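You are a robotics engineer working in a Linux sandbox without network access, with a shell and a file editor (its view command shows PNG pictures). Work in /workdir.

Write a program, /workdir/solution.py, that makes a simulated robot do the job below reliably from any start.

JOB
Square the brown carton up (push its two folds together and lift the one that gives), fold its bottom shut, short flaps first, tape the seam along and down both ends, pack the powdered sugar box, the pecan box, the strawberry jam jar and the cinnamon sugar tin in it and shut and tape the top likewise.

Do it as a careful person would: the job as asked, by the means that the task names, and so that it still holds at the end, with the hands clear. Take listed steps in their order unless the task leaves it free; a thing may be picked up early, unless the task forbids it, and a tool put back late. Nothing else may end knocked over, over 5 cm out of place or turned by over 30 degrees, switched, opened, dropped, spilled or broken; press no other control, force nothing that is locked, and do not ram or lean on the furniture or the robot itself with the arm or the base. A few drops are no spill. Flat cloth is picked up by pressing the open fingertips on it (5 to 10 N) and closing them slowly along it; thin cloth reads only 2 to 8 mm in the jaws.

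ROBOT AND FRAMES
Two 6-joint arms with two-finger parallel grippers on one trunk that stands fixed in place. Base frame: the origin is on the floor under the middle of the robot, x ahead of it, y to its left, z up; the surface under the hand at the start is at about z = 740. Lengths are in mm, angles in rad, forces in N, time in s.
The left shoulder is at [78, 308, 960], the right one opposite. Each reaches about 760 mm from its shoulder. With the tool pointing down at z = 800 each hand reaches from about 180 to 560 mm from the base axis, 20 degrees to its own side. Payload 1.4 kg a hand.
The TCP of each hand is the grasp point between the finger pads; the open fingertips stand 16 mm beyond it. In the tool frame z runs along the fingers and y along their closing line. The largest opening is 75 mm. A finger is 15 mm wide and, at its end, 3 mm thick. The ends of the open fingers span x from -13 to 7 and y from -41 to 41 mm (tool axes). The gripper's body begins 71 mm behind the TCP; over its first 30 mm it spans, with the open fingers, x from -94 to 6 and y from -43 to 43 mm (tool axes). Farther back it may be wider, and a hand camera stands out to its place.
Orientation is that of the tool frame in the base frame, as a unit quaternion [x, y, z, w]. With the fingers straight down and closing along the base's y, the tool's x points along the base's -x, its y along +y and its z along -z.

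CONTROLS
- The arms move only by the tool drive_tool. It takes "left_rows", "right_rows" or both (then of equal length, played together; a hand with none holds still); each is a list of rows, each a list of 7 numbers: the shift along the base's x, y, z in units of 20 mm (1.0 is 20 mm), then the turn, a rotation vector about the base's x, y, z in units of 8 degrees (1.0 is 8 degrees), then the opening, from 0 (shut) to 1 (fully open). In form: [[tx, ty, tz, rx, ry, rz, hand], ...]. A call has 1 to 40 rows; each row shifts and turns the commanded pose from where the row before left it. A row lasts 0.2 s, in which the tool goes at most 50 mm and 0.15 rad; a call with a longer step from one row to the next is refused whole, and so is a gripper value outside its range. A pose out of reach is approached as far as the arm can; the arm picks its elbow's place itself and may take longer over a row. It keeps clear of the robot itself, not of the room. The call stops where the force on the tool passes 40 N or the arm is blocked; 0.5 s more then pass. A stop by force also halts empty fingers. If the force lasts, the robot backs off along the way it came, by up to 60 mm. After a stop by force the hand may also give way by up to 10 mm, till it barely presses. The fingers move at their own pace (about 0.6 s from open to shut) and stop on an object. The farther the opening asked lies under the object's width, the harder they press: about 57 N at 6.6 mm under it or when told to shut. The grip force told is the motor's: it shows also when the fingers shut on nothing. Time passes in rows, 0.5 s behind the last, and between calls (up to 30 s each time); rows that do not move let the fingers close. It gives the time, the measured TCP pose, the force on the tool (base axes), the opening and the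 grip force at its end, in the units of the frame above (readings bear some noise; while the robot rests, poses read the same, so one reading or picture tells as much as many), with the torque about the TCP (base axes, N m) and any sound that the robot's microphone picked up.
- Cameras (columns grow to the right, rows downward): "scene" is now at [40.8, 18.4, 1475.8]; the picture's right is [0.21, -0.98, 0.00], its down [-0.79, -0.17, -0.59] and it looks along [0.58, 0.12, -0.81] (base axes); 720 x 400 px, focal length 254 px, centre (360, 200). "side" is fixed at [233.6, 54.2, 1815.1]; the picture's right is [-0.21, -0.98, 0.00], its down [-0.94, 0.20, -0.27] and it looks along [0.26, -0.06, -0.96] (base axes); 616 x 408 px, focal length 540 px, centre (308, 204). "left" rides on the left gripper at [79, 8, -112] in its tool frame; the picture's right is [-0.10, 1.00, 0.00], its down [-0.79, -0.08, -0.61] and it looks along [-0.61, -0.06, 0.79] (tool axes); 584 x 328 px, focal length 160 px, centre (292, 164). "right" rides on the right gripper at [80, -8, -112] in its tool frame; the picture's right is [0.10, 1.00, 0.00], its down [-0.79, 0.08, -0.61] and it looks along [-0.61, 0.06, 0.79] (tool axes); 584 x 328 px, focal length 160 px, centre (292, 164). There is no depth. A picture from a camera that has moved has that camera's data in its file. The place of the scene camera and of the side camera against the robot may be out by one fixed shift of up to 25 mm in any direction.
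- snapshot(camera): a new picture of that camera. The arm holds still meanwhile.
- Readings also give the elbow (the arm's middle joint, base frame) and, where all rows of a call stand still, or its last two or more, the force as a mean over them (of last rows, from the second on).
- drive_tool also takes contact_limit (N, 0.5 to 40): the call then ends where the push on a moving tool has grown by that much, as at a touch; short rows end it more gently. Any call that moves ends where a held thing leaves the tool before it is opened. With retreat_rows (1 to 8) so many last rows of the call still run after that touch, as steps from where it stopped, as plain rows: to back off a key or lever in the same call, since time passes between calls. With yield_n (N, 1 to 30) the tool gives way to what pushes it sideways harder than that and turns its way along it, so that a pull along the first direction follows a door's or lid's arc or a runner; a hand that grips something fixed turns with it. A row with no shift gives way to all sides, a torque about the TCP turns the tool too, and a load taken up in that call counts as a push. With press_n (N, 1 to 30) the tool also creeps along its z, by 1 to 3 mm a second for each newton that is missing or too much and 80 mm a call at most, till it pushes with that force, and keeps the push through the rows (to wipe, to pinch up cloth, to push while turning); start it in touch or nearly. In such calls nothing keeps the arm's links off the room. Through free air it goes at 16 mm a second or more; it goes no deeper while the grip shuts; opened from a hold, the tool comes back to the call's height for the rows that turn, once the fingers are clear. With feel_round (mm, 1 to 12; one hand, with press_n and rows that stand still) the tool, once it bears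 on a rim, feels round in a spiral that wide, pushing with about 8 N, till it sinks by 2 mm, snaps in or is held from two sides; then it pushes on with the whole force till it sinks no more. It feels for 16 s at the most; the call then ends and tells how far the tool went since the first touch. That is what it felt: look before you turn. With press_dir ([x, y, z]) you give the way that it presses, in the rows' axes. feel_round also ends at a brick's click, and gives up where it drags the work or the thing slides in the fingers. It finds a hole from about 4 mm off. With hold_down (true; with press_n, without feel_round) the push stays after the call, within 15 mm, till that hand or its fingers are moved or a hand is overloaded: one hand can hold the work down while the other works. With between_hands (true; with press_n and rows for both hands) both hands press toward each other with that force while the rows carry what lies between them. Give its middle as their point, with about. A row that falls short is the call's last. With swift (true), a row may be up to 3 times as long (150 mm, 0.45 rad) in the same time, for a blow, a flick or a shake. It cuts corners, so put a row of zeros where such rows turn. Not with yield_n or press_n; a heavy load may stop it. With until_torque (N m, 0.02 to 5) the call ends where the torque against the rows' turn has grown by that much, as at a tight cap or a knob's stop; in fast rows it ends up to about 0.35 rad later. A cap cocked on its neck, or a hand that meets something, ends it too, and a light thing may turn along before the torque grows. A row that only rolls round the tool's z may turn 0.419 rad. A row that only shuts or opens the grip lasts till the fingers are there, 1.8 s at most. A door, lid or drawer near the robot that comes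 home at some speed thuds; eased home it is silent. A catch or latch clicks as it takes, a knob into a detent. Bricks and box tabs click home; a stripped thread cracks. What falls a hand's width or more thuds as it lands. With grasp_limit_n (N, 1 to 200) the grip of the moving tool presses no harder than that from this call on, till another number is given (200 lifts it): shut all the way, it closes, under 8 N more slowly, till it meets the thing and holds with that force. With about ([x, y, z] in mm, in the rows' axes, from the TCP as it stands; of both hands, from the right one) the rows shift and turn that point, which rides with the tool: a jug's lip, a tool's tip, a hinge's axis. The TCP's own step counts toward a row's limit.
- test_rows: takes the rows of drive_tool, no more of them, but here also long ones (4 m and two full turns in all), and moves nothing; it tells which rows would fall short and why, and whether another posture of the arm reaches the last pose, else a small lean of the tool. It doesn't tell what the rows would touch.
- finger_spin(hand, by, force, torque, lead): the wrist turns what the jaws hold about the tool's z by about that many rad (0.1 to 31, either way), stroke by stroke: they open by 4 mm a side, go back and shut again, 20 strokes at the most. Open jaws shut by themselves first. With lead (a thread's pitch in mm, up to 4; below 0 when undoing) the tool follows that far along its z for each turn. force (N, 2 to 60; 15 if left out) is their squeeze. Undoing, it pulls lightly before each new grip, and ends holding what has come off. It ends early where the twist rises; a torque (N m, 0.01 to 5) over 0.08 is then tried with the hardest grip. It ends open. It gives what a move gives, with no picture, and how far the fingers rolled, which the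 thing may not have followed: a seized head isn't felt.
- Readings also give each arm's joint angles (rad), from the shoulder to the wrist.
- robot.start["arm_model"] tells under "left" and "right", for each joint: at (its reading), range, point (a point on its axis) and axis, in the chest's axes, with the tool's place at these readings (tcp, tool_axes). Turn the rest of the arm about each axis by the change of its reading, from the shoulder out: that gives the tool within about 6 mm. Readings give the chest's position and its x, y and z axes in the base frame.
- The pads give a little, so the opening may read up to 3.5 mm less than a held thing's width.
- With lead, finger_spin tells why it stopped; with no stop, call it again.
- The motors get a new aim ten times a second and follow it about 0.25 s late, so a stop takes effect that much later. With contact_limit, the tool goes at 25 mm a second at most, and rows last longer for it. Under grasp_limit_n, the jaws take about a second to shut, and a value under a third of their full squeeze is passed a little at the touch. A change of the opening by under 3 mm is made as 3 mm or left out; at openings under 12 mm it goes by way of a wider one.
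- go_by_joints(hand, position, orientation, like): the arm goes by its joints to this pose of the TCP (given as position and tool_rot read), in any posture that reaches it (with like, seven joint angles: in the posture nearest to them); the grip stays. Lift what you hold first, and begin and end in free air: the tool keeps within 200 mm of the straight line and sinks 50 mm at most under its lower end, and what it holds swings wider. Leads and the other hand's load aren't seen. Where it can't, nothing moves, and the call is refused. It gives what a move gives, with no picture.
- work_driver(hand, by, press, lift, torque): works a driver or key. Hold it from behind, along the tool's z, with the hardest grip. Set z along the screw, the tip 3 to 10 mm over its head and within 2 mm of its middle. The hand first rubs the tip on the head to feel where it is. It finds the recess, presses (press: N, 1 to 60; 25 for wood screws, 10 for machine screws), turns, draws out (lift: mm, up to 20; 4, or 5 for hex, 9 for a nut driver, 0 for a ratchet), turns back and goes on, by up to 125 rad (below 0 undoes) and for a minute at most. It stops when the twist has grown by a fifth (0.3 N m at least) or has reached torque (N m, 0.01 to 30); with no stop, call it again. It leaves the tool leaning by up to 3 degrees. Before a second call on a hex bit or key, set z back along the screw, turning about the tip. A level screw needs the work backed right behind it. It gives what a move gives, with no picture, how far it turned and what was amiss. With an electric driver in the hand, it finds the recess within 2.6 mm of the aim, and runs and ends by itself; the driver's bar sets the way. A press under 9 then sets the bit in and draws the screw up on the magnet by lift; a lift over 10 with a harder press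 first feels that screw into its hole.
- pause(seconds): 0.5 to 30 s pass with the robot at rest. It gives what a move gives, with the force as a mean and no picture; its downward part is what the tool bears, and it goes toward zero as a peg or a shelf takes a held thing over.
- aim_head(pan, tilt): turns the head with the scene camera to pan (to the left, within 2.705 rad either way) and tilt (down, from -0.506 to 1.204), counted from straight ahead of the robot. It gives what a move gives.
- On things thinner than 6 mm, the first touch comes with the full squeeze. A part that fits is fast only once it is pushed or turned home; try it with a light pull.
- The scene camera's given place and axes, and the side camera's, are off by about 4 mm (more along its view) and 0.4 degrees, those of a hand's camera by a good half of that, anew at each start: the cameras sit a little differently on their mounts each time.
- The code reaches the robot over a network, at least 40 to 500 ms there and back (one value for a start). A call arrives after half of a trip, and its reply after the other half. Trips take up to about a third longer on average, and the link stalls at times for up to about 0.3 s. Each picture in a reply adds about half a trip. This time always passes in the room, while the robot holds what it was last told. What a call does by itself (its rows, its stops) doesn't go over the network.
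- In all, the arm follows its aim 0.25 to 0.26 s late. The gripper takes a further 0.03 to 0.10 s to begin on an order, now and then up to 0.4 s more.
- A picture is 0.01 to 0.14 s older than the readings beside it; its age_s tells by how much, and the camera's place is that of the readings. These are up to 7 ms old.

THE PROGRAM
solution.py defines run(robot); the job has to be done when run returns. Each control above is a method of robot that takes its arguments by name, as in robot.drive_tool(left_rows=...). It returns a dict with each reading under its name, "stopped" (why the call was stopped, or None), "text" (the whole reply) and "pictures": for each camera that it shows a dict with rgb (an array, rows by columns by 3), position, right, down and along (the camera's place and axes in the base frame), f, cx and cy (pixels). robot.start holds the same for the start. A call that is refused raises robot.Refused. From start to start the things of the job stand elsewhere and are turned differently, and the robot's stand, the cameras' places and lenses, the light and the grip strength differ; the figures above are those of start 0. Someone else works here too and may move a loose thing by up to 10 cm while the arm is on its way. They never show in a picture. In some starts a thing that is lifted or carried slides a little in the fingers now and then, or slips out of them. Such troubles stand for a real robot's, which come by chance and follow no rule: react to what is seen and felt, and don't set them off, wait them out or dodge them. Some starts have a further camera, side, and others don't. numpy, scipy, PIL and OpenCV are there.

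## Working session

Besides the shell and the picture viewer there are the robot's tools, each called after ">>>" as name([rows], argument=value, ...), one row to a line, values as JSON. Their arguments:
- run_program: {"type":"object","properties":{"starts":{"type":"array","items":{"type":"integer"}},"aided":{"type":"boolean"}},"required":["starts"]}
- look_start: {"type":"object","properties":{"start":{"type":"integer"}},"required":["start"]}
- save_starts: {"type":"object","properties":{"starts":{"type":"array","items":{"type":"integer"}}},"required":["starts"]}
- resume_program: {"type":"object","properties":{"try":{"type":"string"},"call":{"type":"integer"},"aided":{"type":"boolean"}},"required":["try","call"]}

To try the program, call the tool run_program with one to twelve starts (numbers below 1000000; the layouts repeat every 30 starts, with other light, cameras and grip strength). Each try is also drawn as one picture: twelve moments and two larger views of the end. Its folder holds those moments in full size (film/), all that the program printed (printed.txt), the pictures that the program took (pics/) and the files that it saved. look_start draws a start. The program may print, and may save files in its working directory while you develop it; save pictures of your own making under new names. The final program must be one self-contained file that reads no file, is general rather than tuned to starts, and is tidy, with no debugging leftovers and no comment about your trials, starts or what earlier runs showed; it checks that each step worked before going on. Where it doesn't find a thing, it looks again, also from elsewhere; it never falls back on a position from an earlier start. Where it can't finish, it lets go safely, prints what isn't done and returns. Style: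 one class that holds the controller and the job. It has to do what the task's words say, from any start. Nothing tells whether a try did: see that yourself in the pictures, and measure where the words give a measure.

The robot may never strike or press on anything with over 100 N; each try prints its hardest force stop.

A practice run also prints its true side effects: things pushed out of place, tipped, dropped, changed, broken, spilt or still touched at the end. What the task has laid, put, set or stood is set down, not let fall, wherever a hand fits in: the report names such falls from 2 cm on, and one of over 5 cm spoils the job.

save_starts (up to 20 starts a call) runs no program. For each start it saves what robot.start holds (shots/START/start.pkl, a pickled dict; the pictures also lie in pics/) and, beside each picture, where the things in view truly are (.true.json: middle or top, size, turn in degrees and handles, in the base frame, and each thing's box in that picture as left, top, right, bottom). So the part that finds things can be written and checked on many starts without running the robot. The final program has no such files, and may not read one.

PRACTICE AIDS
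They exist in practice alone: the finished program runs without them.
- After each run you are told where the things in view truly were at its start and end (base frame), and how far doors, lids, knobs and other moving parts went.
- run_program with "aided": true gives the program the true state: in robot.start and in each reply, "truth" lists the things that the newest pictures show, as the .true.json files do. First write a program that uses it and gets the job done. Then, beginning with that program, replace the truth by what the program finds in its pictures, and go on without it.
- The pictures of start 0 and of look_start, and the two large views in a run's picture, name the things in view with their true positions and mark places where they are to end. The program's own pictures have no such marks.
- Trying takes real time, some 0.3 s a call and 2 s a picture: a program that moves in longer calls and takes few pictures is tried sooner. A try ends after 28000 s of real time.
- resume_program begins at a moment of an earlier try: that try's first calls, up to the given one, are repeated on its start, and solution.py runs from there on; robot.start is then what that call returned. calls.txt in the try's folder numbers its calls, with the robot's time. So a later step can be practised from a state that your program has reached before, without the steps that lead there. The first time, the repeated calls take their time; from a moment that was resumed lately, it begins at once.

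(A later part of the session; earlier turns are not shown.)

```bash
cd /workdir && cat src/f_tape.py src/g_flip.py
```

```text
    # ------------------------------------------------------------------ taping

    def on_gun(self, up, grip):
        """The right hand round the tape gun's handle, or so far over it."""
        gun, axes = self.gun, rot_z(self.gun.yaw)
        return way(gun.foot + axes @ gun.hold.point + vec(-.08, .08, 1) * up, axes @ gun.hold.rot, grip=grip, force=ZERO)

    def aim_at_gun(self, hold):
        """Sets the hold, turned on the handle as far as the arm needs to reach it; the jaws will turn the gun along."""
        def option(turn):
            self.gun.hold = changed(hold, rot=rot_z(turn) @ hold.rot)
            return self.gun.hold, [self.on_gun(70, OPEN)]

        self.gun.hold = self.choose('right', map(option, (0, -6, -12, -18, -24)), enough=9)[1]

    def take_gun(self, hold, lift):
        gun = self.gun
        self.aim_at_gun(hold)
        self.travel('right', self.on_gun(70, OPEN))
        self.look_at(gun, 'right', 130)
        self.aim_at_gun(hold)
        self.go(12, right=[self.on_gun(70, OPEN), self.on_gun(40, OPEN)])
        if self.look_at(gun, 'right', 40) > 25:
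            raise Trouble('the tape gun has been moved')
        self.go(10, right=[self.on_gun(38, OPEN), self.on_gun(0, OPEN)])
        if gun.home is None:
            gun.home = self.arm['right'].q - self.arm['right'].offset
        self.go(rows=5, right=way(grip=0), squeeze=200)
        if abs(self.width('right') - 22) > 6:
            raise Trouble('the right fingers have missed the tape gun')
        gun.held, gun.hold = 'right', hold
        gun.foot, gun.yaw = self.gun_place(self.aim('right').point, self.aim('right').rot, hold)
        axes = rot_z(gun.yaw)
        self.load('right', [block(gun.foot, axes, *part) for part in GUN_PARTS], (4.5, gun.foot + axes @ vec(20, -5, 25)))
        self.go(12, right=self.on_gun(lift, 0))

    @staticmethod
    def gun_place(point, rot, hold):
        """Where the gun lies (foot, yaw) when the tool has this pose on it."""
        yaw = atan2(*(rot @ hold.rot.T)[1::-1, 0])
        return vec(*(point - rot_z(yaw) @ hold.point)[:2], TABLE), yaw

    def set_gun(self, place, lift):
        """Carries the gun to a place (foot, yaw) at this height, and sets it down."""
        self.gun.foot, self.gun.yaw = place
        if np.linalg.norm(self.aim('right').point - self.on_gun(lift, 0).point) > 190:
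            self.travel('right', self.on_gun(130, 0), 30)
        self.go(12, right=[self.on_gun(lift, 0), self.on_gun(8, 0)])
        self.settle('right')
        self.go(3, right=self.on_gun(-2, 0))
        self.load('right')
        self.gun.held = None
        self.go(rows=3, right=self.on_gun(0, 0))
        self.go(rows=4, right=way(grip=OPEN))
        self.go(15, right=self.on_gun(110, OPEN))

    def move_gun(self, place):
        """Lays the gun elsewhere. For this the hand takes it the other way round, which turns its wrist less."""
        if not self.gun.held:
            self.take_gun(MOVING_HOLD, 30)
        self.set_gun(place, 30)

    def ready_gun(self):
        """Lays the gun clear of the work and turned so that the wrist can take it for taping."""
        x, y = self.gun.foot[:2]
        foot = vec(min(np.clip(x, 470, 530), self.edge + 225), y - np.clip(y + 545, 0, 90), TABLE)
        rest = foot, atan2(foot[1] + 260, foot[0] - 100) + 62
        self.move_gun(rest)
        self.gun.rest = rest
        self.park('right')
        self.look()

    def fetch_gun(self):
        if not self.gun.held:
            self.take_gun(TAPING_HOLD, 130)

    def return_gun(self):
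        if self.gun.held and self.gun.rest:
            self.set_gun(self.gun.rest, 40)

    def put_gun_back(self):
        """Lays the gun where the arm first took it."""
        self.move_gun(self.gun_place(*self.forward('right', self.gun.home + self.arm['right'].offset)[:2], MOVING_HOLD))
        if self.look_at(self.gun, 'right', 100) > 25:
            raise Trouble('the tape gun does not lie in its place')
        self.park(*HANDS)
        self.gun.done = True

    def on_seam(self, x, z, lean, push=0., press=0.):
        """The gun's roller in the seam's plane, z above the shut flaps, the handle leaning to the right."""
        axes, hold = frame(self.along(0, -1, 0), self.along(-sin(lean), 0, -cos(lean))), self.gun.hold
        return way(self.at(x, self.veer + .6 * press, self.carton.hinge + 6 + z), axes @ hold.rot, (ROLLER - hold.point) @ hold.rot, 0,
                   self.along(push, 0, -press))

    def backstop(self, out=0., push=0.):
        """The left fingertips on the left end wall, across from the roller."""
        return way(self.at(-104 - out, 0, self.carton.hinge - 22), self.tool(0, 62, 180), TIP, 0,
                   self.along(push, 0, 0))

    def roll(self, pace, *stops, **others):
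        """Takes the roller through stops in the seam's plane, and then measures where it has got to."""
        self.go(pace, right=[self.on_seam(*stop) for stop in stops], **others)
        self.look('right')
        self.veer = np.clip(self.veer - .7 * (self.where('right') - self.carton.foot) @ self.along(0, 1, 0), -9, 9)

    def bring_gun(self, *stop, **others):
        """Brings the roller to a stop, with a new grip on the gun if it has turned in the fingers."""
        self.veer = 0
        for last in (False, True):
            self.fetch_gun()
            if np.linalg.norm(self.aim('right').point - self.on_seam(*stop).point) > 45:
                self.travel('right', self.on_seam(*stop), 30)
            if self.check_hold() < 14 or last:
                return self.line_up(right=self.on_seam(*stop), **others)
            self.return_gun()

    def roll_seam(self, end, harder=0):
        """Rolls tape from the seam's right end; starts farther out, or presses harder, till it shows there."""
        x, press = 95, 6.5 + harder
        for _ in range(4):
            self.bring_gun(x, 34, 5)
            x = 84 if self.tape_shows('scene', [93])[0] else x
            self.roll(3, (x, 11, 5), (x, 11, 5, 0, press))
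            if self.where('right')[2] < TABLE + self.carton.hinge + 6:
                raise Trouble('the roller has slipped off the carton')
            self.roll(4, (x, 11, 5, -1, press), ((x + end) / 2, 11, 5, -1, press))
            self.go(4, right=self.on_seam(end, 11, 5, -1, press))
            self.go(8, right=[self.on_seam(end, 11, 5), self.on_seam(end, 45, 5), self.on_seam(125, 60, 5)])
            self.look()
            inner, outer = self.tape_shows('scene', (76, 93))
            if inner and outer:
                return
            x, press, end = (x + 5, press, 60) if inner else (x, min(11, press + 2), end)
        raise Trouble('no tape shows on the end of the seam')

    def roll_end(self, harder):
        """Rolls tape down the right end wall while the left hand backs the carton."""
        push = 6 + harder
        self.bring_gun(145, -14, 10, left=self.backstop(40))
        self.roll(5, (122, -14, 10), left=self.backstop(7))
        self.go(3, right=self.on_seam(115, -14, 10), left=self.backstop())
        self.roll(4, (115, -14, 10, -push / 2), (115, -14, 10, -push),
                  left=[self.backstop(0, push / 2), self.backstop(0, push)])
        self.roll(3, (115, -10, 10, -push), (115, -30, 10, -push, 1))
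        self.go(3, right=self.on_seam(115, -46, 10, -push, 1))
        self.go(5, right=[self.on_seam(116, -44, 10), self.on_seam(135, -40, 10)], left=[self.backstop(), self.backstop(15)])
        self.go(12, right=[self.on_seam(135, 30, 7), self.on_seam(100, 40, 5)], left=self.backstop(60))

    def inspect_tape(self):
        """Whether there is tape on the left end, the seam's left and right part, and the right end."""
        options = ((None, [way(self.at(x, 55, self.carton.hinge + z), self.tool(heading, tilt, heading + 180), grip=OPEN)])
                   for z, x, heading, tilt in product((-15, 15), (200, 185), (120, 100, 80), (22, 30, 38)))
        self.park('left')
        self.travel('right', self.choose('right', options, self.room(), 0, 25)[2][0])
        self.look('right')
        seam = self.tape_shows('scene', np.linspace(-93, 93, 12))
        return (self.tape_shows('scene', end=-1).all(), seam[:6].all(), seam[6:].all(),
                self.tape_shows('right', end=1).all())

    def tape_further(self):
        """Tapes what is bare on the right; when all is taped there, first turns the carton half round."""
        end = seam = False
        if not self.gun.held or self.astray(30, 9):
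            self.return_gun()
            self.centre_shut()
            left_end, left, seam, end = self.inspect_tape()
            if left_end and left and seam and end:
                self.sealed, self.folded = self.sealed + 1, []
                return
            if seam and end:
                self.bring_to_spot(1)
                self.centre_shut()
                end, seam = left_end, left
        harder = max(0, self.attempt - 1) % 3 * 1.5
        if not end:
            self.roll_end(harder)
        if not seam:
            self.roll_seam(-15, harder)
        self.return_gun()

    # ------------------------------------------------------------------ turning the carton over

    def on_ends(self, y, z, out=0., squeeze=0.):
        """A corner of a fingertip of each hand on the carton's end walls, so that it can swing between them."""
        rot = frame(self.along(-.46, .66, -.6), self.along(.15, -.67, -.74))
        finger = -np.sign(rot[:, 1] @ self.along(1, 0, 0)) * (OPEN / 2 + 3)
        return dict(
            left=way(self.at(-104 - out, y, z), self.tool(8, 56, 90), (-9, 0, 16), 0, self.along(squeeze, 0, 0)),
            right=way(self.at(104 + out, y, z), rot, (-9, finger, 16), OPEN, self.along(-squeeze, 0, 0)))

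    def between(self, pace, *stages):
        self.go(pace, **{hand: [stage[hand] for stage in stages] for hand in HANDS})

    def on_walls(self, foot, facing, half, out=0., squeeze=0.):
        """A fingertip of each hand on opposite walls; the right one's wall looks toward `facing`."""
        swing, z = .4 * (facing - self.spot.yaw), self.carton.hinge - 20
        left, right = (foot + rot_z(facing) @ p for p in (vec(-half - out, -42, z), vec(half + out, 0, z - 8)))
        line, heading = unit(right - left) * squeeze, self.spot.yaw + swing
        return dict(left=way(left, tool(heading, 53 + z / 7.5, heading + 180), TIP, 0, line),
                    right=way(right, tool(heading + 135, 33, heading - 45), TIP, 0, -line))

    def bring_to_spot(self, quarters):
        """Slides the shut carton onto the work spot between two fingertips, with a quarter turn or none."""
        carton, spot = self.carton, self.spot
        facing = spot.yaw - 90 * quarters + wrap(carton.yaw - spot.yaw, 90)
        half = 104 if abs(wrap(facing - carton.yaw, 180)) < 45 else 74
        self.line_up(**self.on_walls(carton.foot, facing, half, 30))
        carton = self.carton
        facing += wrap(carton.yaw - facing, 90)
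        self.between(5, self.on_walls(carton.foot, facing, half))
        self.go(rows=4, **self.on_walls(carton.foot, facing, half, squeeze=4))
        self.between(7, *(self.on_walls(carton.foot + (spot.foot - carton.foot) * u, facing + (spot.yaw - facing) * u,
                                        half, squeeze=4) for u in np.linspace(0, 1, 2 + 6 * quarters)[1:]))
        self.carton = changed(carton, foot=spot.foot, yaw=carton.yaw + spot.yaw - facing)
        self.let_go(left=rot_z(spot.yaw) @ vec(-40, 0, 10), right=rot_z(spot.yaw) @ vec(35, -35, 50))
        self.look()

    def centre_shut(self):
        """Brings the shut carton back to the work spot, lengthwise, if it has strayed."""
        for _ in range(4):
            self.carton.yaw = self.spot.yaw + wrap(self.carton.yaw - self.spot.yaw, 180)
            if not self.astray(20, 6):
                return
            self.bring_to_spot(int(abs(self.carton.yaw - self.spot.yaw) > 45))
        raise Trouble('the carton does not come to the work spot')

    def take_ends(self, y, z):
        for hand, w in self.on_ends(y - 15, z + 45, 45).items():
            self.travel(hand, w)
        self.between(15, self.on_ends(y, z, 25))
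        self.line_up(**self.on_ends(y, z, 25))
        self.between(5, self.on_ends(y, z))
        self.go(rows=6, **self.on_ends(y, z, squeeze=4.5))

    def leave_ends(self, y, z):
        self.go(rows=4, **self.on_ends(y, z))
        self.between(8, self.on_ends(y, z, 22), self.on_ends(-40, max(130, z), 35))
        self.park(*HANDS)

    def centre_open(self):
        """Slides the open carton back to the work spot if it has strayed."""
        for _ in range(2):
            if self.astray(20, 6):
                self.take_ends(0, self.carton.hinge - 30)
                self.carton = changed(self.carton, foot=self.spot.foot, yaw=self.spot.yaw)
                self.between(4, self.on_ends(0, self.carton.hinge - 30, squeeze=4.5))
                self.leave_ends(0, self.carton.hinge - 30)
                self.look()

    def turn_over(self):
        """Lifts the carton below its middle, so that it swings over, and rolls it down on its edge."""
        if not self.carton.hinge:
            return self.stand_up()
        self.centre_shut()
        self.take_ends(-22, 84)
        self.between(6, self.on_ends(-70, 158, squeeze=4.5))
        for stop in ((-66, 135), (-40, 130), (-10, 119), (22, 98)):
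            self.between(4, self.on_ends(*stop, squeeze=4.5))
        self.carton = changed(self.carton, hinge=HINGE_UPRIGHT, flaps=STRAIGHT, under=SHUT, taped=False)
        self.leave_ends(22, 98)
        self.look(anyhow=True)
```

```bash
cd /workdir && cat src/h_pack.py src/z_main.py && cat dev/aid.py && cat tools/mk2.sh
```

```text
    # ------------------------------------------------------------------ packing

    @staticmethod
    def on_thing(thing, rot, up=0.):
        """The open fingertips round the top of a thing, or so far over it."""
        beyond = rot[:, 2] * (14, 14, 0) * bool(thing.disc)
        return way(thing.foot + beyond + UP * (thing.size[2] - 11 + up), rot, TIP, min(OPEN, thing.size[0] + 22), ZERO)

    def choose_take(self, thing, blocks):
        """The right hand on a thing, tilted as it has to be inside the carton."""
        inward = atan2(*(self.arm['right'].base - thing.foot)[1::-1])
        cameras = [inward + by for by in (80, -80, 100, -100, 50, -50)] if thing.disc else [thing.yaw + 90, thing.yaw - 90]
        options = ((None, [self.on_thing(thing, tool(camera, 14, camera), up) for up in (0, 60)]) for camera in cameras)
        return self.choose('right', options, blocks, bare=0, enough=10)

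    def relay_places(self, thing, blocks):
        """The thing as it would stand at free places on the table or the tray, with the right hand's rate there."""
        tray, places = self.thing_block(self.tray), []
        others = [part for part in blocks[1:] if not np.allclose(part[0], tray[0])]
        grid = product(np.arange(self.edge + 40, 480, 14), range(-130, 101, 14))
        for x, y in sorted(grid, key=lambda place: math.dist(place, (375, -20))):
            inside = np.abs((vec(x, y, 0) - tray[0]) @ tray[1])[:2].max() < 100
            for yaw in (0,) if thing.disc else range(0, 180, 20):
                there = changed(thing, foot=vec(x, y, TABLE + 4 * inside), yaw=yaw)
                rim = there.foot + UP * 3 + thing.size * np.array([(a, b, 0) for a in (-.5, 0, .5) for b in (-.5, 0, .5)]) @ rot_z(yaw).T
                free = 90 - np.abs((rim - tray[0]) @ tray[1]).max() if inside else self.gaps(rim, [tray]).min() - 10
                if min(free, self.gaps(rim, others).min() - 12, rim[:, 0].min() - self.edge - 15) > 0:
                    places.append((self.choose_take(there, blocks)[0], there))
            if sum(worth >= 10 for worth, _ in places) > 40:
                break
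        return sorted(places, key=lambda place: -min(10, place[0]))[:60]

    def choose_relay(self, thing, blocks):
        """The left hand's grasp of a thing, as upright as can be, and where it sets it for the right one."""
        outward = atan2(*(thing.foot - self.arm['left'].base)[1::-1])
        cameras = [outward + by for by in (180, 150, -150, 120, -120)] if thing.disc else [thing.yaw + 90, thing.yaw - 90]
        places, best = self.relay_places(thing, blocks), (-1e9, None, None)
        for tilt, square in ((0, 1), (12, 1), (22, 1), (12, 0), (30, 1), (38, 1), (22, 0), (46, 1), (54, 1), (30, 0)):
            for camera in cameras:
                rot = tool(camera + 180 * (cos(camera - outward) < 0) if square else outward, tilt, camera)
                grasp = self.rate('left', [self.on_thing(thing, rot, up) for up in (0, 60)], blocks, 0, best[0])
                for (taken, there), half in product(places, range(0, 360, 40 if thing.disc else 180)):
                    if min(grasp, taken) > best[0] and best[0] < 10:
                        there = changed(there, yaw=there.yaw + half)
                        ways = [self.on_thing(there, self.set_down(rot, there.yaw - thing.yaw), up) for up in (0, 60)]
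                        worth = min(grasp, taken, self.rate('left', ways, blocks, 0, best[0]))
                        best = max(best, (worth, rot, there), key=lambda option: option[0])
        return best

    @staticmethod
    def set_down(rot, turn):
        """A grasp's axes, turned, and tipped so that the thing, which the jaws have aligned, stands level."""
        return rot_z(turn) @ turned(np.cross(rot[:, 1], unit(rot[:, 1] * (1, 1, 0))) * 58) @ rot

    def choose_thing(self, things):
        """The first thing that can well be taken, the hand and its axes for it, and where the left one sets it."""
        best = (-1e9,)
        for thing in things:
            blocks = self.room(but=thing)
            worth, _, ways = self.choose_take(thing, blocks)
            options = [(worth + 3, thing, 'right', ways[0].rot, None)]
            if worth < 5:
                worth, rot, there = self.choose_relay(thing, blocks)
                options.append((worth, thing, 'left', rot, there))
            best = max(best, *options, key=lambda option: option[0])
            if best[0] >= 8:
                break
        return best[1:]

    def pick(self, thing, hand, rot):
        """Comes down over a thing, looking twice, grips it lightly and lifts it."""
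        low = self.on_thing(thing, rot)
        self.travel(hand, moved(low, UP * 60))
        for up, reach, slack in ((60, 130, 35), (22, 50, 14)):
            self.go(8, **{hand: moved(low, UP * up)})
            yaw = thing.yaw
            if self.look_at(thing, hand, reach) > slack:
                raise Trouble(f'the {thing.name} has been moved')
            low = self.on_thing(thing, rot_z(thing.yaw - yaw) @ low.rot)
        self.go(6, **{hand: [moved(low, UP * 20), low]})
        self.settle(hand)
        self.go(rows=7, squeeze=20, **{hand: way(grip=0)})
        if abs(self.width(hand) + 1.5 - thing.size[0]) > 6:
            raise Trouble(f'the fingers have missed the {thing.name}')
        thing.held, thing.grasp = hand, low.rot
        self.load(hand, [self.thing_block(thing)], (1.2, thing.foot))
        self.go(10, **{hand: moved(low, UP * 60, grip=0)})

    def relay(self, thing):
        """Sets a thing down on the table or the tray."""
        hand, low = thing.held, self.on_thing(thing.relay, self.set_down(thing.grasp, thing.relay.yaw - thing.yaw))
        self.travel(hand, moved(low, UP * 50, grip=0), 25)
        self.go(8, **{hand: moved(low, UP * 14, grip=0)})
        self.settle(hand)
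        self.go(3, **{hand: [moved(low, -3 * UP, grip=0), way(force=-2 * UP)]})
        self.load(hand)
        thing.held, thing.foot, thing.yaw = None, thing.relay.foot, thing.relay.yaw
        self.go(rows=4, **{hand: way(grip=low.grip, force=ZERO)})
        self.go(12, **{hand: moved(low, UP * 60)})
        self.park(hand)

    def in_carton(self, thing, high, share, grip=0.):
        """The right fingertips over a thing's place in the carton, gone this share of the way to its row.

        Only the gripper's body enters the carton: its camera and its wrist stay above the flaps.
        """
        x, y, lean, tilt = (40, -25, -4, 12) if thing.disc else (47, 36, 15, 16)
        camera = 90 - 90 * thing.end
        rot = rot_x(lean * share + np.interp(high, (140, 235), (0, 12))) @ tool(camera, tilt, camera)
        return way(self.at(x * thing.end, y * share, high), rot_z(self.carton.yaw) @ rot, TIP, grip)

    def stow(self, thing):
        """Stands what the right hand holds in its corner of the carton."""
        self.travel('right', self.in_carton(thing, 235, 0), 25)
        self.go(8, right=self.in_carton(thing, 190, 0))
        self.line_up(right=self.in_carton(thing, 190, 0))
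        low, loose = 48 if thing.disc else 43, thing.size[0] + 11
        self.go(7, right=[self.in_carton(thing, *stop) for stop in ((180, 0), (115, 0), (85, 1))])
        self.go(4, right=self.in_carton(thing, low + 12, 1))
        self.go(4, right=self.in_carton(thing, low, 1))
        if self.where('right')[2] > TABLE + low + 15:
            raise Trouble(f'the {thing.name} does not come down in the carton')
        self.load('right')
        thing.held, thing.done, thing.foot = None, True, self.where('right') * (1, 1, 0) + UP * (TABLE + 7)
        self.go(rows=4, right=self.in_carton(thing, low, .9, loose))
        self.go(7, right=[self.in_carton(thing, *stop, loose) for stop in ((70, .85), (110, 0), (215, 0))])
        self.find(self.picture('right'), thing, thing.foot, 40)

    def pack(self):
        """Takes a thing one stage on: into the carton, or first within the right hand's reach."""
        thing = next((thing for thing in self.things if thing.held), None)
        if not thing:
            self.centre_open()
            self.park(*HANDS)
            things = next(filter(None, map(self.find_things, self.glances())), None)
            self.face_work()
            if not things:
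                raise Trouble('a thing to be packed does not show')
            thing, hand, rot, there = self.choose_thing(things)
            thing.relay = there or changed(thing)
            self.pick(thing, hand, rot)
        if thing.held == 'left':
            self.relay(thing)
        else:
            self.stow(thing)

    # ------------------------------------------------------------------ the job

    def choose_spot(self):
        """The work spot: in reach of both hands, with room for the carton to turn beside the tray."""
        for y in range(-225, -266, -10):
            foot = vec(435 + (y + 225) / 4, y, TABLE)
            if self.gaps(foot[None], [self.thing_block(self.tray)])[0] > 145:
                break
        self.spot = Record(foot=foot, yaw=atan2(y - 300, foot[0] - 60) - 6.5)

    def withdraw(self, hand):
        """Draws a hand back out of the work; it keeps what it carries, but lets go of anything else."""
        arm, rot = self.arm[hand], self.pose(hand)[1]
        if arm.cargo and self.width(hand) < 12:
            self.load(hand)
            for thing in (*self.things, self.gun):
                if thing.held == hand:
                    thing.held, thing.foot = None, vec(*self.pose(hand)[0][:2], TABLE)
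        if np.linalg.norm(self.aim(hand).point - self.aside(hand).point) > 30:
            if not arm.cargo and self.width(hand) > arm.grip + .8:
                self.go(rows=4, **{hand: way(self.where(hand), rot, arm.at, min(OPEN, self.width(hand) + 20), ZERO)})
            self.let_go(**{hand: UP * 70 if arm.cargo else UP * 10 - rot[:, 2] * 100})

    def back_off(self):
        """Takes both hands aside after trouble; what lies where is then in doubt."""
        self.lost += 1
        for move, *hand in ((self.withdraw, 'right'), (self.withdraw, 'left'), (self.park, 'left'),
                            (self.return_gun,), (self.park, 'right'), (self.park, *HANDS)):
            try:
                move(*hand)
            except Trouble as trouble:
                print('While backing off:', trouble)

    def goals(self):
        """The job in its order: what is to be done, whether it is, the step toward it, and how often to take it."""
        def closing(end, name):
            return [(f'fold the short {name} flaps', lambda: self.sealed > end or not self.open_shorts(),
                     self.fold_next_short, 8),
                    (f'fold the long {name} flaps', lambda: self.sealed > end or self.carton.taped, self.shut_flaps, 5),
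                    (f'tape the {name}', lambda: self.sealed > end, self.tape_further, 10)]

        return [('find the things', lambda: self.spot, self.survey, 1),
                ('find the carton again', lambda: not self.lost, self.find_again, 40),
                ('lay the tape gun ready', lambda: self.gun.rest, self.ready_gun, 8),
                ('square the carton up', lambda: self.carton.hinge or self.carton.shear > 76, self.square_up, 8),
                ('stand the carton up', lambda: self.sealed or self.carton.hinge, self.stand_up, 4),
                *closing(0, 'bottom'),
                ('turn the carton over', lambda: self.carton.hinge == HINGE_UPRIGHT, self.turn_over, 5),
                ('pack the things', lambda: all(thing.done for thing in self.things), self.pack, 24),
                *closing(1, 'top'),
                ('put the tape gun back', lambda: self.gun.done, self.put_gun_back, 4)]

    def take_step(self, name, step):
        try:
            step()
        except (Trouble, self.robot.Refused) as trouble:
            print(f'Trouble with "{name}": {trouble}')
            if self.spot:
                self.back_off()

    def give_up(self, undone):
        """Sets down what the hands hold, and tells what is left to do."""
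        for thing in self.things:
            if thing.held:
                self.take_step(f'set the {thing.name} down', lambda: self.relay(thing))
        if self.gun.home is not None:
            self.take_step('put the tape gun back', lambda: (self.return_gun(), self.put_gun_back()))
        print('Not done:', '; '.join(undone))

    def work(self):
        """Takes the step toward the first goal that is not met, again and again."""
        goals = self.goals()
        attempts = [0] * len(goals)
        while (k := next((k for k, goal in enumerate(goals) if not goal[1]()), None)) is not None:
            name, _, step, most = goals[k]
            if attempts[k] == most:
                return self.give_up([name] + [goal[0] for goal in goals[k + 1:] if not self.spot or not goal[1]()])
            self.attempt = attempts[k]
            attempts[k] += 1
            self.take_step(name, step)
        print('The carton is packed, and taped at both ends.')


def run(robot):
    Packer(robot).work()


# ======================= practice harness (never part of the final program)
import pickle, glob, sys, time, os, json
np.set_printoptions(precision=0, suppress=True, linewidth=200)
CFG = dict(stop=None, pics=True, vision=False)
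NAMES = {'powdered sugar box': 'sugar', 'pecan box': 'pecan', 'strawberry jam jar': 'jar', 'cinnamon sugar tin': 'tin'}
def true_carton(T, th0=2.):
    """R, O (front wall centre), theta, flap angles by true name"""
    th = th0
    for k, f in (('left wall', lambda v: v), ('right wall', lambda v: v), ('back wall', lambda v: 180 - v)):
        if k in T: th = f(T[k]['now']); break
    u = vec(cos(th), 0, sin(th)); n = vec(-sin(th), 0, cos(th))
    W = {'front': vec(0, 0, 0), 'left': vec(-100, 0, 1.9) + 70 * u + 1.9 * n, 'right': vec(100, 0, 1.9) + 70 * u - 1.9 * n, 'back': vec(0, 0, 3.8) + 140 * u}
    M = []; Q = []
    if 'carton' in T and T['carton']['size'][2] < 10: M.append(vec(0, 0, 0)); Q.append(T['carton']['centre'])
    for w, c in W.items():
        if w + ' wall' in T: M.append(c); Q.append(T[w + ' wall']['centre'])
        for e, s in (('bottom', -1), ('top', 1)):
            t = T.get(f'{w} {e} flap')
            if t: M.append(c + vec(0, s * (55.6 if w in ('front', 'back') else 51.8), 0)); Q.append(t['pivot'])
    if len(M) < 3: return None
    M = np.array(M); Q = np.array(Q, float)
    if np.linalg.svd(M - M.mean(0))[1][1] < 20: return None
    R = Rotation.align_vectors(Q - Q.mean(0), M - M.mean(0))[0].as_matrix(); O = Q.mean(0) - R @ M.mean(0)
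    return dict(R=R, O=O, th=th, c=O + R @ (vec(0, 0, 1.9) + 70 * u), W={w: O + R @ c for w, c in W.items()}, fl={k[:-5]: t['now'] for k, t in T.items() if 'flap' in k})
def as_record(t, old=None):
    R, th = t['R'], t['th']
    if abs(R[2, 1]) > .7:
        X = R[:, 0] * np.sign(R[:, 0] @ rot_z(old.yaw if old is not None else -80)[:, 0]); yaw = atan2(X[1], X[0]); C = rot_z(yaw); end = 'top' if R[2, 1] > 0 else 'bottom'
        loc = {w: C.T @ (p - t['c']) for w, p in t['W'].items()}
        who = dict(left=min(loc, key=lambda w: loc[w][0]), right=max(loc, key=lambda w: loc[w][0]), near=min(loc, key=lambda w: loc[w][1]), far=max(loc, key=lambda w: loc[w][1]))
        d = loc[who['far']] - loc[who['near']]
        fl = {k: t['fl'].get(f'{w} {end}', old.flaps[k] if old is not None and old.hinge else 0) for k, w in who.items()}
        return Record(foot=vec(*t['c'][:2], TABLE), yaw=yaw, shear=atan2(d[1], d[0]), hinge=HINGE_INVERTED if t['c'][2] > 835 else HINGE_UPRIGHT, flaps=fl)
    X = R[:, 0] * np.sign(-R[1, 0]); low = min(('front', 'back'), key=lambda w: t['W'][w][2])
    return Record(foot=vec(*t['W'][low][:2], TABLE), yaw=atan2(X[1], X[0]), shear=th, hinge=0, flaps={})
class Dev(Packer):
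    def __init__(s, robot):
        super().__init__(robot); s.n = 0; s.th = 2.; s.t0 = time.time(); s.current = ''; s.tried = {}; s.c0 = time.process_time()
        if robot.start['t'] > 0:
            for f in sorted(glob.glob('/workdir/runs/*/marks.json'), reverse=True):
                hit = [m for m in json.load(open(f)) if -.01 < robot.start['t'] - m[0] < 31 and np.abs(vec(*m[1], *m[2]) - vec(*robot.start['left_position'], *robot.start['right_position'])).max() < 3]
                if hit: s.__dict__.update(pickle.load(open(f[:-10] + f'state{hit[-1][3]}.pkl', 'rb'))); break
            else: raise SystemExit(f'no state {robot.start["t"]} {robot.start["left_position"]} {robot.start["right_position"]}')
        s.logf = open('log.txt', 'w'); s.marks = []; s.shots = []; s.truths = robot.start.get('truth') or []; s.out = []
        if CFG.get('fresh', True): s.tried = {}
    def log(s, *a): print(*a, file=s.logf, flush=True)
    def truth(s): return {t['name'].replace('brown carton ', '').replace('brown ', ''): t for t in s.truths}
    def state(s):
        t = true_carton(s.truth(), s.th)
        if not t: return ''
        s.th = t['th']; r = as_record(t); R = t['R']; tilt = max(min(abs(R[2, i]), np.sqrt(max(0, 1 - R[2, i] ** 2))) for i in range(3))
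        fl = ' '.join(f"{k[0]}{k.split()[1][0].upper()}={v:.0f}" for k, v in sorted(t['fl'].items(), key=lambda x: x[0].split()[::-1]) if abs(v) > 2.5 and not (abs(v - 90) < 1.5 and (s.sealed and 'bottom' in k or s.carton and s.carton.taped)))
        return f"| c {t['c'][0]:.0f},{t['c'][1]:.0f},{t['c'][2] - 740:.0f} yaw {r.yaw:.0f} th {r.shear:.0f} " + (f"up {np.round(R[2] * 100).astype(int).tolist()} ".replace(' ', '') + ' ' if tilt > .03 else '') + fl
    def felt(s, h):
        a = s.arm[h]; q = s.joints(h); qc = s.solve(h, *a.command)[0] + a.offset; f, sag = s.lag(h, q, np.radians(a.push) * STIFFNESS)
        tau = STIFFNESS * np.radians(qc - q - a.trim - a.slack * f - sag)
        if a.weight: tau = tau - s.torques(h, q, UP * a.weight[0], a.weight[1])
        J = np.array([s.torques(h, q, e, a.at) for e in LEVEL]); W = 1 / (STIFFNESS * np.radians(f))
        return np.linalg.lstsq((J * W).T, tau * W, rcond=None)[0]
    def true_roller(s):
        g = s.truth().get('red tape gun'); t = true_carton(s.truth(), s.th)
        if not (g and s.gun.held and t): return ''
        G = s.gun_in_hand(s.gun.hold)[1]; u = unit(vec(*g['handles'][0]) - g['centre']); u0 = unit(vec(-94, -17, 0))
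        G = Rotation.align_vectors([u, G[:, 2]], [u0, UP], [10, 1])[0].as_matrix(); c = as_record(t, s.carton)
        return 'R' + I(rot_z(c.yaw).T @ (g['centre'] + G @ (ROLLER - vec(0, 0, 29)) - c.foot) - UP * (c.hinge + 6)) + ' '
    def rel(s, h): return I(rot_z(s.carton.yaw).T @ (s.where(h) - s.carton.foot) - UP * (s.carton.hinge + 6) * (s.gun.held == h)) if s.carton else I(s.where(h))
    def call(s, control, **kw):
        r = super().call(control, **kw); s.n += 1
        if r.get('truth') is not None: s.truths = r['truth']
        f = sys._getframe(1)
        while f.f_code.co_name in ('play', 'go', 'step', 'call', 'picture', 'between', 'roll', 'look', '<listcomp>'): f = f.f_back
        who = f.f_code.co_name + (':' + f.f_back.f_code.co_name if f.f_code.co_name in ('travel', 'settle', 'park', 'line_up', 'let_go') else f':{f.f_lineno - f.f_code.co_firstlineno}')
        if control == 'snapshot':
            s.shots.append(dict(n=s.n, cam=kw['camera'], who=who, step=s.current, truth=s.truth(), pic={k: v for k, v in r['pictures'][kw['camera']].items() if k != 'rgb'}, head=s.reply.get('head pan, tilt'),
                                state=pickle.dumps({k: getattr(s, k) for k in ('arm', 'carton', 'gun', 'things', 'tray', 'scene_error', 'doubt', 'sealed', 'edge', 'spot')}), reply={k: v for k, v in s.reply.items() if k not in ('pictures', 'truth', 'text', 'arm_model')}))
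        if control == 'drive_tool':
            C = rot_z(s.carton.yaw) if s.carton else LEVEL; o = ''
            for h in HANDS:
                if h + '_rows' in kw and not who.startswith('travel') or r['stopped']: o += f"{h[0]}{s.rel(h)} e{I(C.T @ (s.where(h) - s.aim(h).point))} F{I(C.T @ s.felt(h))} w{s.width(h):.0f} "
            if o: o += s.true_roller()
            for k, v in NAMES.items():
                t = s.truth().get(k)
                if t and k == getattr(s, 'packing', '') and 'pack' in s.current: o += f"{v}{I(C.T @ (vec(*t['centre']) - s.carton.foot))} h{t['foot_top_z'][0] - 740:.0f},{t['foot_top_z'][1] - t['foot_top_z'][0]:.0f} "
            extra = [l[:170] for l in r['text'].split('\n') if not l.startswith(('t:', 'left_', 'right_', 'chest', 'head', 'left joints', 'right joints', 'stop'))] + ([r['stopped'][:110]] if r['stopped'] else [])
            if not who.startswith(('settle', 'line_up', 'travel')) or extra or who.startswith('travel') and CFG.get('travels'): s.log(f"#{s.n} {who} {o}{s.state()}", *[' >>' + e for e in extra if e])
        return r
    def measure(s, *a, **k):
        v, s.fits = super().measure(*a, **k); return v, s.fits
    def look(s, *hands, **k):
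        before = {h: s.where(h) for h in hands}; out = super().look(*hands, **k); s.nl = 0; c = s.carton; t = true_carton(s.truth(), s.th); C = rot_z(c.yaw)
        o = f'  #{s.n} look ' + ' '.join(f'{n[0]}{100 * f.share:.0f}' for n, f in s.fits.items()) + ' ' + ''.join(f'{h[0]}{s.rel(h)}d{I(C.T @ (s.where(h) - before[h]))} ' for h in hands) + s.true_roller()
        if t:
            r = as_record(t, c); o += f'err{I([*(C.T @ (c.foot - r.foot))[:2], wrap(c.yaw - r.yaw, 180), c.shear - r.shear])} ' + ('WRONG SHAPE ' if r.hinge != c.hinge else '')
            if c.hinge and r.hinge: o += ' '.join(f'{n[0]}={c.flaps[n]:.0f}/{r.flaps[n]:.0f}' for n in SIDES if abs(c.flaps[n] - r.flaps[n]) > 7 or n in k.get('flaps', ()))
        else: o += f'c{I([*c.foot[:2], c.yaw, c.shear, c.hinge])} {I(c.flaps.values())}'
        s.log(o); return out
    def find(s, view, thing, middle, reach):
        ok = super().find(view, thing, middle, reach); t = s.truth().get(thing.name.replace('tape', 'red tape'))
        if view.name != 'scene' or not ok or t and np.linalg.norm(thing.foot[:2] - t['centre'][:2]) > 25:
            s.log(f'  #{s.n} find {view.name[0]} {thing.name[:5]} {s.seen.score:.2f}', I([*(thing.foot[:2] - t['centre'][:2]), wrap(thing.yaw - t['yaw'], thing.period or .01), s.seen.values[3]]) if ok and t else '')
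        return ok
    def check_hold(s):
        a = super().check_hold(); s.log(f'  #{s.n} hold', I(s.gun.hold.point - TAPING_HOLD.point), I(turn_of(s.gun.hold.rot @ TAPING_HOLD.rot.T))); return a
    def tape_shows(s, *a, **k):
        t = super().tape_shows(*a, **k); s.log('   tape', a[0], k, ''.join('.#'[int(x)] for x in t)); return t
    def mark(s):
        st = {k: v for k, v in s.__dict__.items() if k not in ('robot', 'reply', 'logf', 'marks', 'shots', 'truths', 'shapes', 't0', 'c0', 'out', 'views', 'fits', 'seen')}
        pickle.dump(st, open(f'state{s.n}.pkl', 'wb')); r = s.reply
        s.marks.append([r['t'], list(r['left_position']), list(r['right_position']), s.n]); json.dump(s.marks, open('marks.json', 'w'))
    def choose(s, hand, options, *a, **k):
        b = super().choose(hand, options, *a, **k); f = sys._getframe(1)
        if not any(k in g.f_code.co_name for g in (f, f.f_back) for k in ('rate_', 'better_', 'relay_', 'choose_thing')) and b[0] < 9: s.log(f'   {f.f_code.co_name} {b[0]:.0f} {b[1]}')
        return b
    def choose_thing(s, things):
        b = super().choose_thing(things); s.packing = b[0].name; s.log('   chosen', b[0].name, I(b[0].foot), b[1], b[3] and I(b[3].foot), 'of', len(things)); return b
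    def back_off(s):
        s.log('!! TROUBLE', sys.exc_info()[1]); s.troubles = getattr(s, 'troubles', 0) + 1; s.out[-1] += '!'; super().back_off()
    def take_step(s, name, step):
        if CFG['stop'] and CFG['stop'] in name or getattr(s, 'troubles', 0) > CFG.get('bad', 7): raise StopIteration
        s.current = name; s.log(f'== {name} {s.attempt} (call {s.n})'); w = name.split(); s.out.append(f"{w[0][:2]}{w[2][:2] if len(w) > 2 else ''}@{s.n}")
        super().take_step(name, step); s.mark()
    def work(s):
        s.troubles = 0
        try: super().work()
        except StopIteration: pass
        finally: pickle.dump(s.shots, open('shots.pkl', 'wb')); print(*s.out, f'end@{s.n} real {time.time() - s.t0:.0f}s cpu {time.process_time() - s.c0:.0f}', s.state())
def I(v): return '(' + ','.join(str(int(round(x))) for x in v) + ')'
def run(robot): Dev(robot).work()
#!/bin/bash
# mk2.sh [python statement for CFG] [extra files]
cd /workdir; cfg="$1"; shift; cat src/*.py dev/aid.py "$@" > solution.py; echo "CFG.update($cfg)" >> solution.py; python3 -m pyflakes solution.py 2>/dev/null | grep -v "imported but\|redefinition"; python3 -c "import ast;ast.parse(open('solution.py').read())"
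```

```bash
cd /workdir && sed -n 226,250p src/c_see.py && sed -n 1,14p src/c_things.py && cat tools/sub.py tools/lg.sh && cat dev/rep.py dev/dry.py
```

```text
        state, fits = np.concatenate([start, np.zeros(30)]), {}
        doubt = block_diag(np.diag(np.square(spread)), self.doubt * bool(hands), np.diag(np.tile(HAND_DOUBT, 2) ** 2))
        for view in views:
            link, anew = self.link(view, n), np.zeros(n + 30)
            anew[n + 6:n + 18] = np.square(JOINT_DOUBT * 2) * np.repeat([view.name == hand for hand in HANDS], 6)
            fit = fit_within(doubt + np.diag(anew) / 200)
            if fit.share < .56 and anew.any():
                other = fit_within(doubt + np.diag(anew))
                fit = other if other.share > fit.share + .1 and other.points > 30 else fit
            fits[view.name] = fit
            if fit.good:
                rot = turned(fit.values[-3:])
                view.place = view.pivot + rot @ (view.place - view.pivot) + fit.values[n:-3]
                view.axes = rot @ view.axes
                gain = fit.whole @ link.T @ np.linalg.inv(fit.prior)
                state = state + gain @ (fit.values - link @ state)
                doubt = fit.whole - gain @ (fit.prior - fit.doubt) @ gain.T
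        if hands:
            self.doubt = doubt[n:n + 18, n:n + 18]
            self.scene_error = self.scene_error + state[n:n + 6]
            for k, arm in enumerate(self.arm.values()):
                offset = state[n + 6 + 6 * k:n + 12 + 6 * k]
                arm.offset, arm.q = arm.offset + offset, arm.q + offset
                arm.bias = arm.bias + state[n + 18 + 6 * k:n + 21 + 6 * k]
        return state[:n], fits

    # ------------------------------------------------------------------ seeing the carton

    @staticmethod
    def carton_values(carton):
        return vec(*carton.foot[:2], carton.yaw, carton.shear, 0, 0, 0, *carton.flaps.values(), *carton.under.values())

    @staticmethod
    def carton_from(carton, values):
        return changed(carton, foot=vec(*values[:2], TABLE), yaw=values[2], shear=values[3] if values[3] > 8 else FLAT,
                       flaps=dict(zip(SIDES, values[7:11])))

    @staticmethod
    def carton_plates(carton, values):
def sub(p,*pairs):
    p='/workdir/'+(p if '/' in p else 'src/'+p); s=open(p).read()
    for a,b in pairs:
        if isinstance(a,tuple):
            assert s.count(a[0])==1,(p,a,s.count(a[0])); i=s.index(a[0]); j=s.index(a[1],i+1) if a[1] else len(s); s=s[:i]+b+s[j:]
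        else:
            assert s.count(a)==1,(p,a,s.count(a)); s=s.replace(a,b)
    open(p,'w').write(s)
#!/bin/bash
# lg.sh run start from to : log lines of calls from..to without travels
awk -v a=${3:-0} -v b=${4:-99999} '/^#/{n=substr($1,2)+0} n>=a&&n<=b' /workdir/runs/$1_start$2/log.txt | grep -v "travel:[a-z_]* |[^>]*$" | cut -c1-${5:-190}
"""replay of pictures from runs >= 092: Rep(run).at(k) restores the program's state before picture k"""
import sys,glob,json,pickle,time
sys.path.insert(0,'/workdir/tools'); from pn import files
exec(''.join(open(f).read() for f in sorted(glob.glob('/workdir/src/*.py'))))
exec(open('/workdir/dev/aid.py').read().split('class Dev')[0])
def I(v): return '(' + ','.join(str(int(round(x))) for x in v) + ')'
class Rep(Packer):
    def __init__(s,run):
        s.S,s.F=files(run)
        class R: start=s.S[0]['reply']; Refused=KeyError
        super().__init__(R); s.run=run
    def index(s,n,cam='s'): return min((k for k in range(len(s.S)) if s.S[k]['cam'].startswith(cam)),key=lambda k:abs(s.S[k]['n']-n))
    def goto(s,k):
        s.k=k; s.__dict__.update(pickle.loads(s.S[k]['state'])); s.reply=s.S[k]['reply']; s.sh=s.S[k]; return s
    def call(s,control,**kw):
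        k=next(k for k in range(s.k,len(s.S)) if s.S[k]['cam']==kw['camera']); sh=s.S[k]
        return {'pictures':{sh['cam']:{**sh['pic'],'rgb':cv2.imread(s.F[k])[...,::-1]}}}
    def true(s):
        t=true_carton(s.sh['truth'],88); return t and as_record(t,s.carton)
    def err(s,c=None):
        c=c or s.carton; r=s.true(); return vec(*(rot_z(c.yaw).T@(c.foot-r.foot))[:2],wrap(c.yaw-r.yaw,180),c.shear-r.shear)
    def draw(s,view,plates,im=None,col=(0,255,0),sc=2):
        if im is None: im=cv2.resize(np.uint8(np.clip(np.exp(view.light)-DARK,0,255))[...,::-1],None,fx=sc,fy=sc)
        for p in s.contours(view,plates).pixels: cv2.circle(im,tuple(np.int32((p+.5)*sc)),1,col,-1)
        return im
"""dry run of the job's code paths on an ideal robot: catches crashes, reach and clearance"""
exec(open('/workdir/dev/off.py').read())
class Dry(Off):
    def call(s,*a,**k): return s.reply
    def joints(s,h): return s.arm[h].q if hasattr(s.arm[h],'q') else super().joints(h)
    def width(s,h):
        f=sys._getframe(1); n=f.f_code.co_name
        return 3 if n=='pinch_flap' else 22 if n=='take_gun' else f.f_locals['thing'].size[0] if n=='pick' else s.arm[h].grip
    def picture(s,*a,**k): return None
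    def find(s,*a): return True
    def look_at(s,*a): return 0
    def check_hold(s): return 0
    def face_work(s,*a): pass
    def look(s,*a,**k): s.carton=changed(s.carton,flaps=dict(s.carton.flaps))
    def tape_shows(s,cam,xs=(),end=0): return np.array([True]*len(xs) if not end and len(xs)<5 else [s.tp>1]*6+[s.tp>0]*6 if not end else [s.tp>(end<0)])
    def roll_end(s,h): super().roll_end(h); s.tp+=1
    def push_folds(s,*a):
        super().push_folds(*a); s.carton.foot=s.carton.foot
    def take_step(s,name,step):
        if "stand" in name: s.note+=f'tube {s.carton.foot[:2]} {s.carton.yaw:.0f} edge {s.edge} push {s.best_push()[1]} {s.best_push()[0]:.0f}'
        if 'long' in name: s.tp=0
        s.stage=name; print(name,s.attempt) if s.verbose else 0; step()
for st in map(int,sys.argv[1:]):
    P=Dry(st,len(sys.argv)==2); P.names=[]; P.note=''; t0=time.process_time()
    import io,contextlib; buf=io.StringIO()
    try:
        with contextlib.redirect_stdout(sys.stdout if P.verbose else buf): P.work()
    except Exception as e: print('EXC',repr(e)[:60],end=' ')
    print(st,'' if 'is packed' in buf.getvalue() else buf.getvalue()[:40],P.note,' '.join(f'{k}={v:.0f}' for k,v in P.worst.items() if not (k.endswith('room2') and v>-7.6) and not ('relay' in k and v>-7 and 'ik' not in k)),f'{time.process_time()-t0:.0f}s',flush=True)
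```

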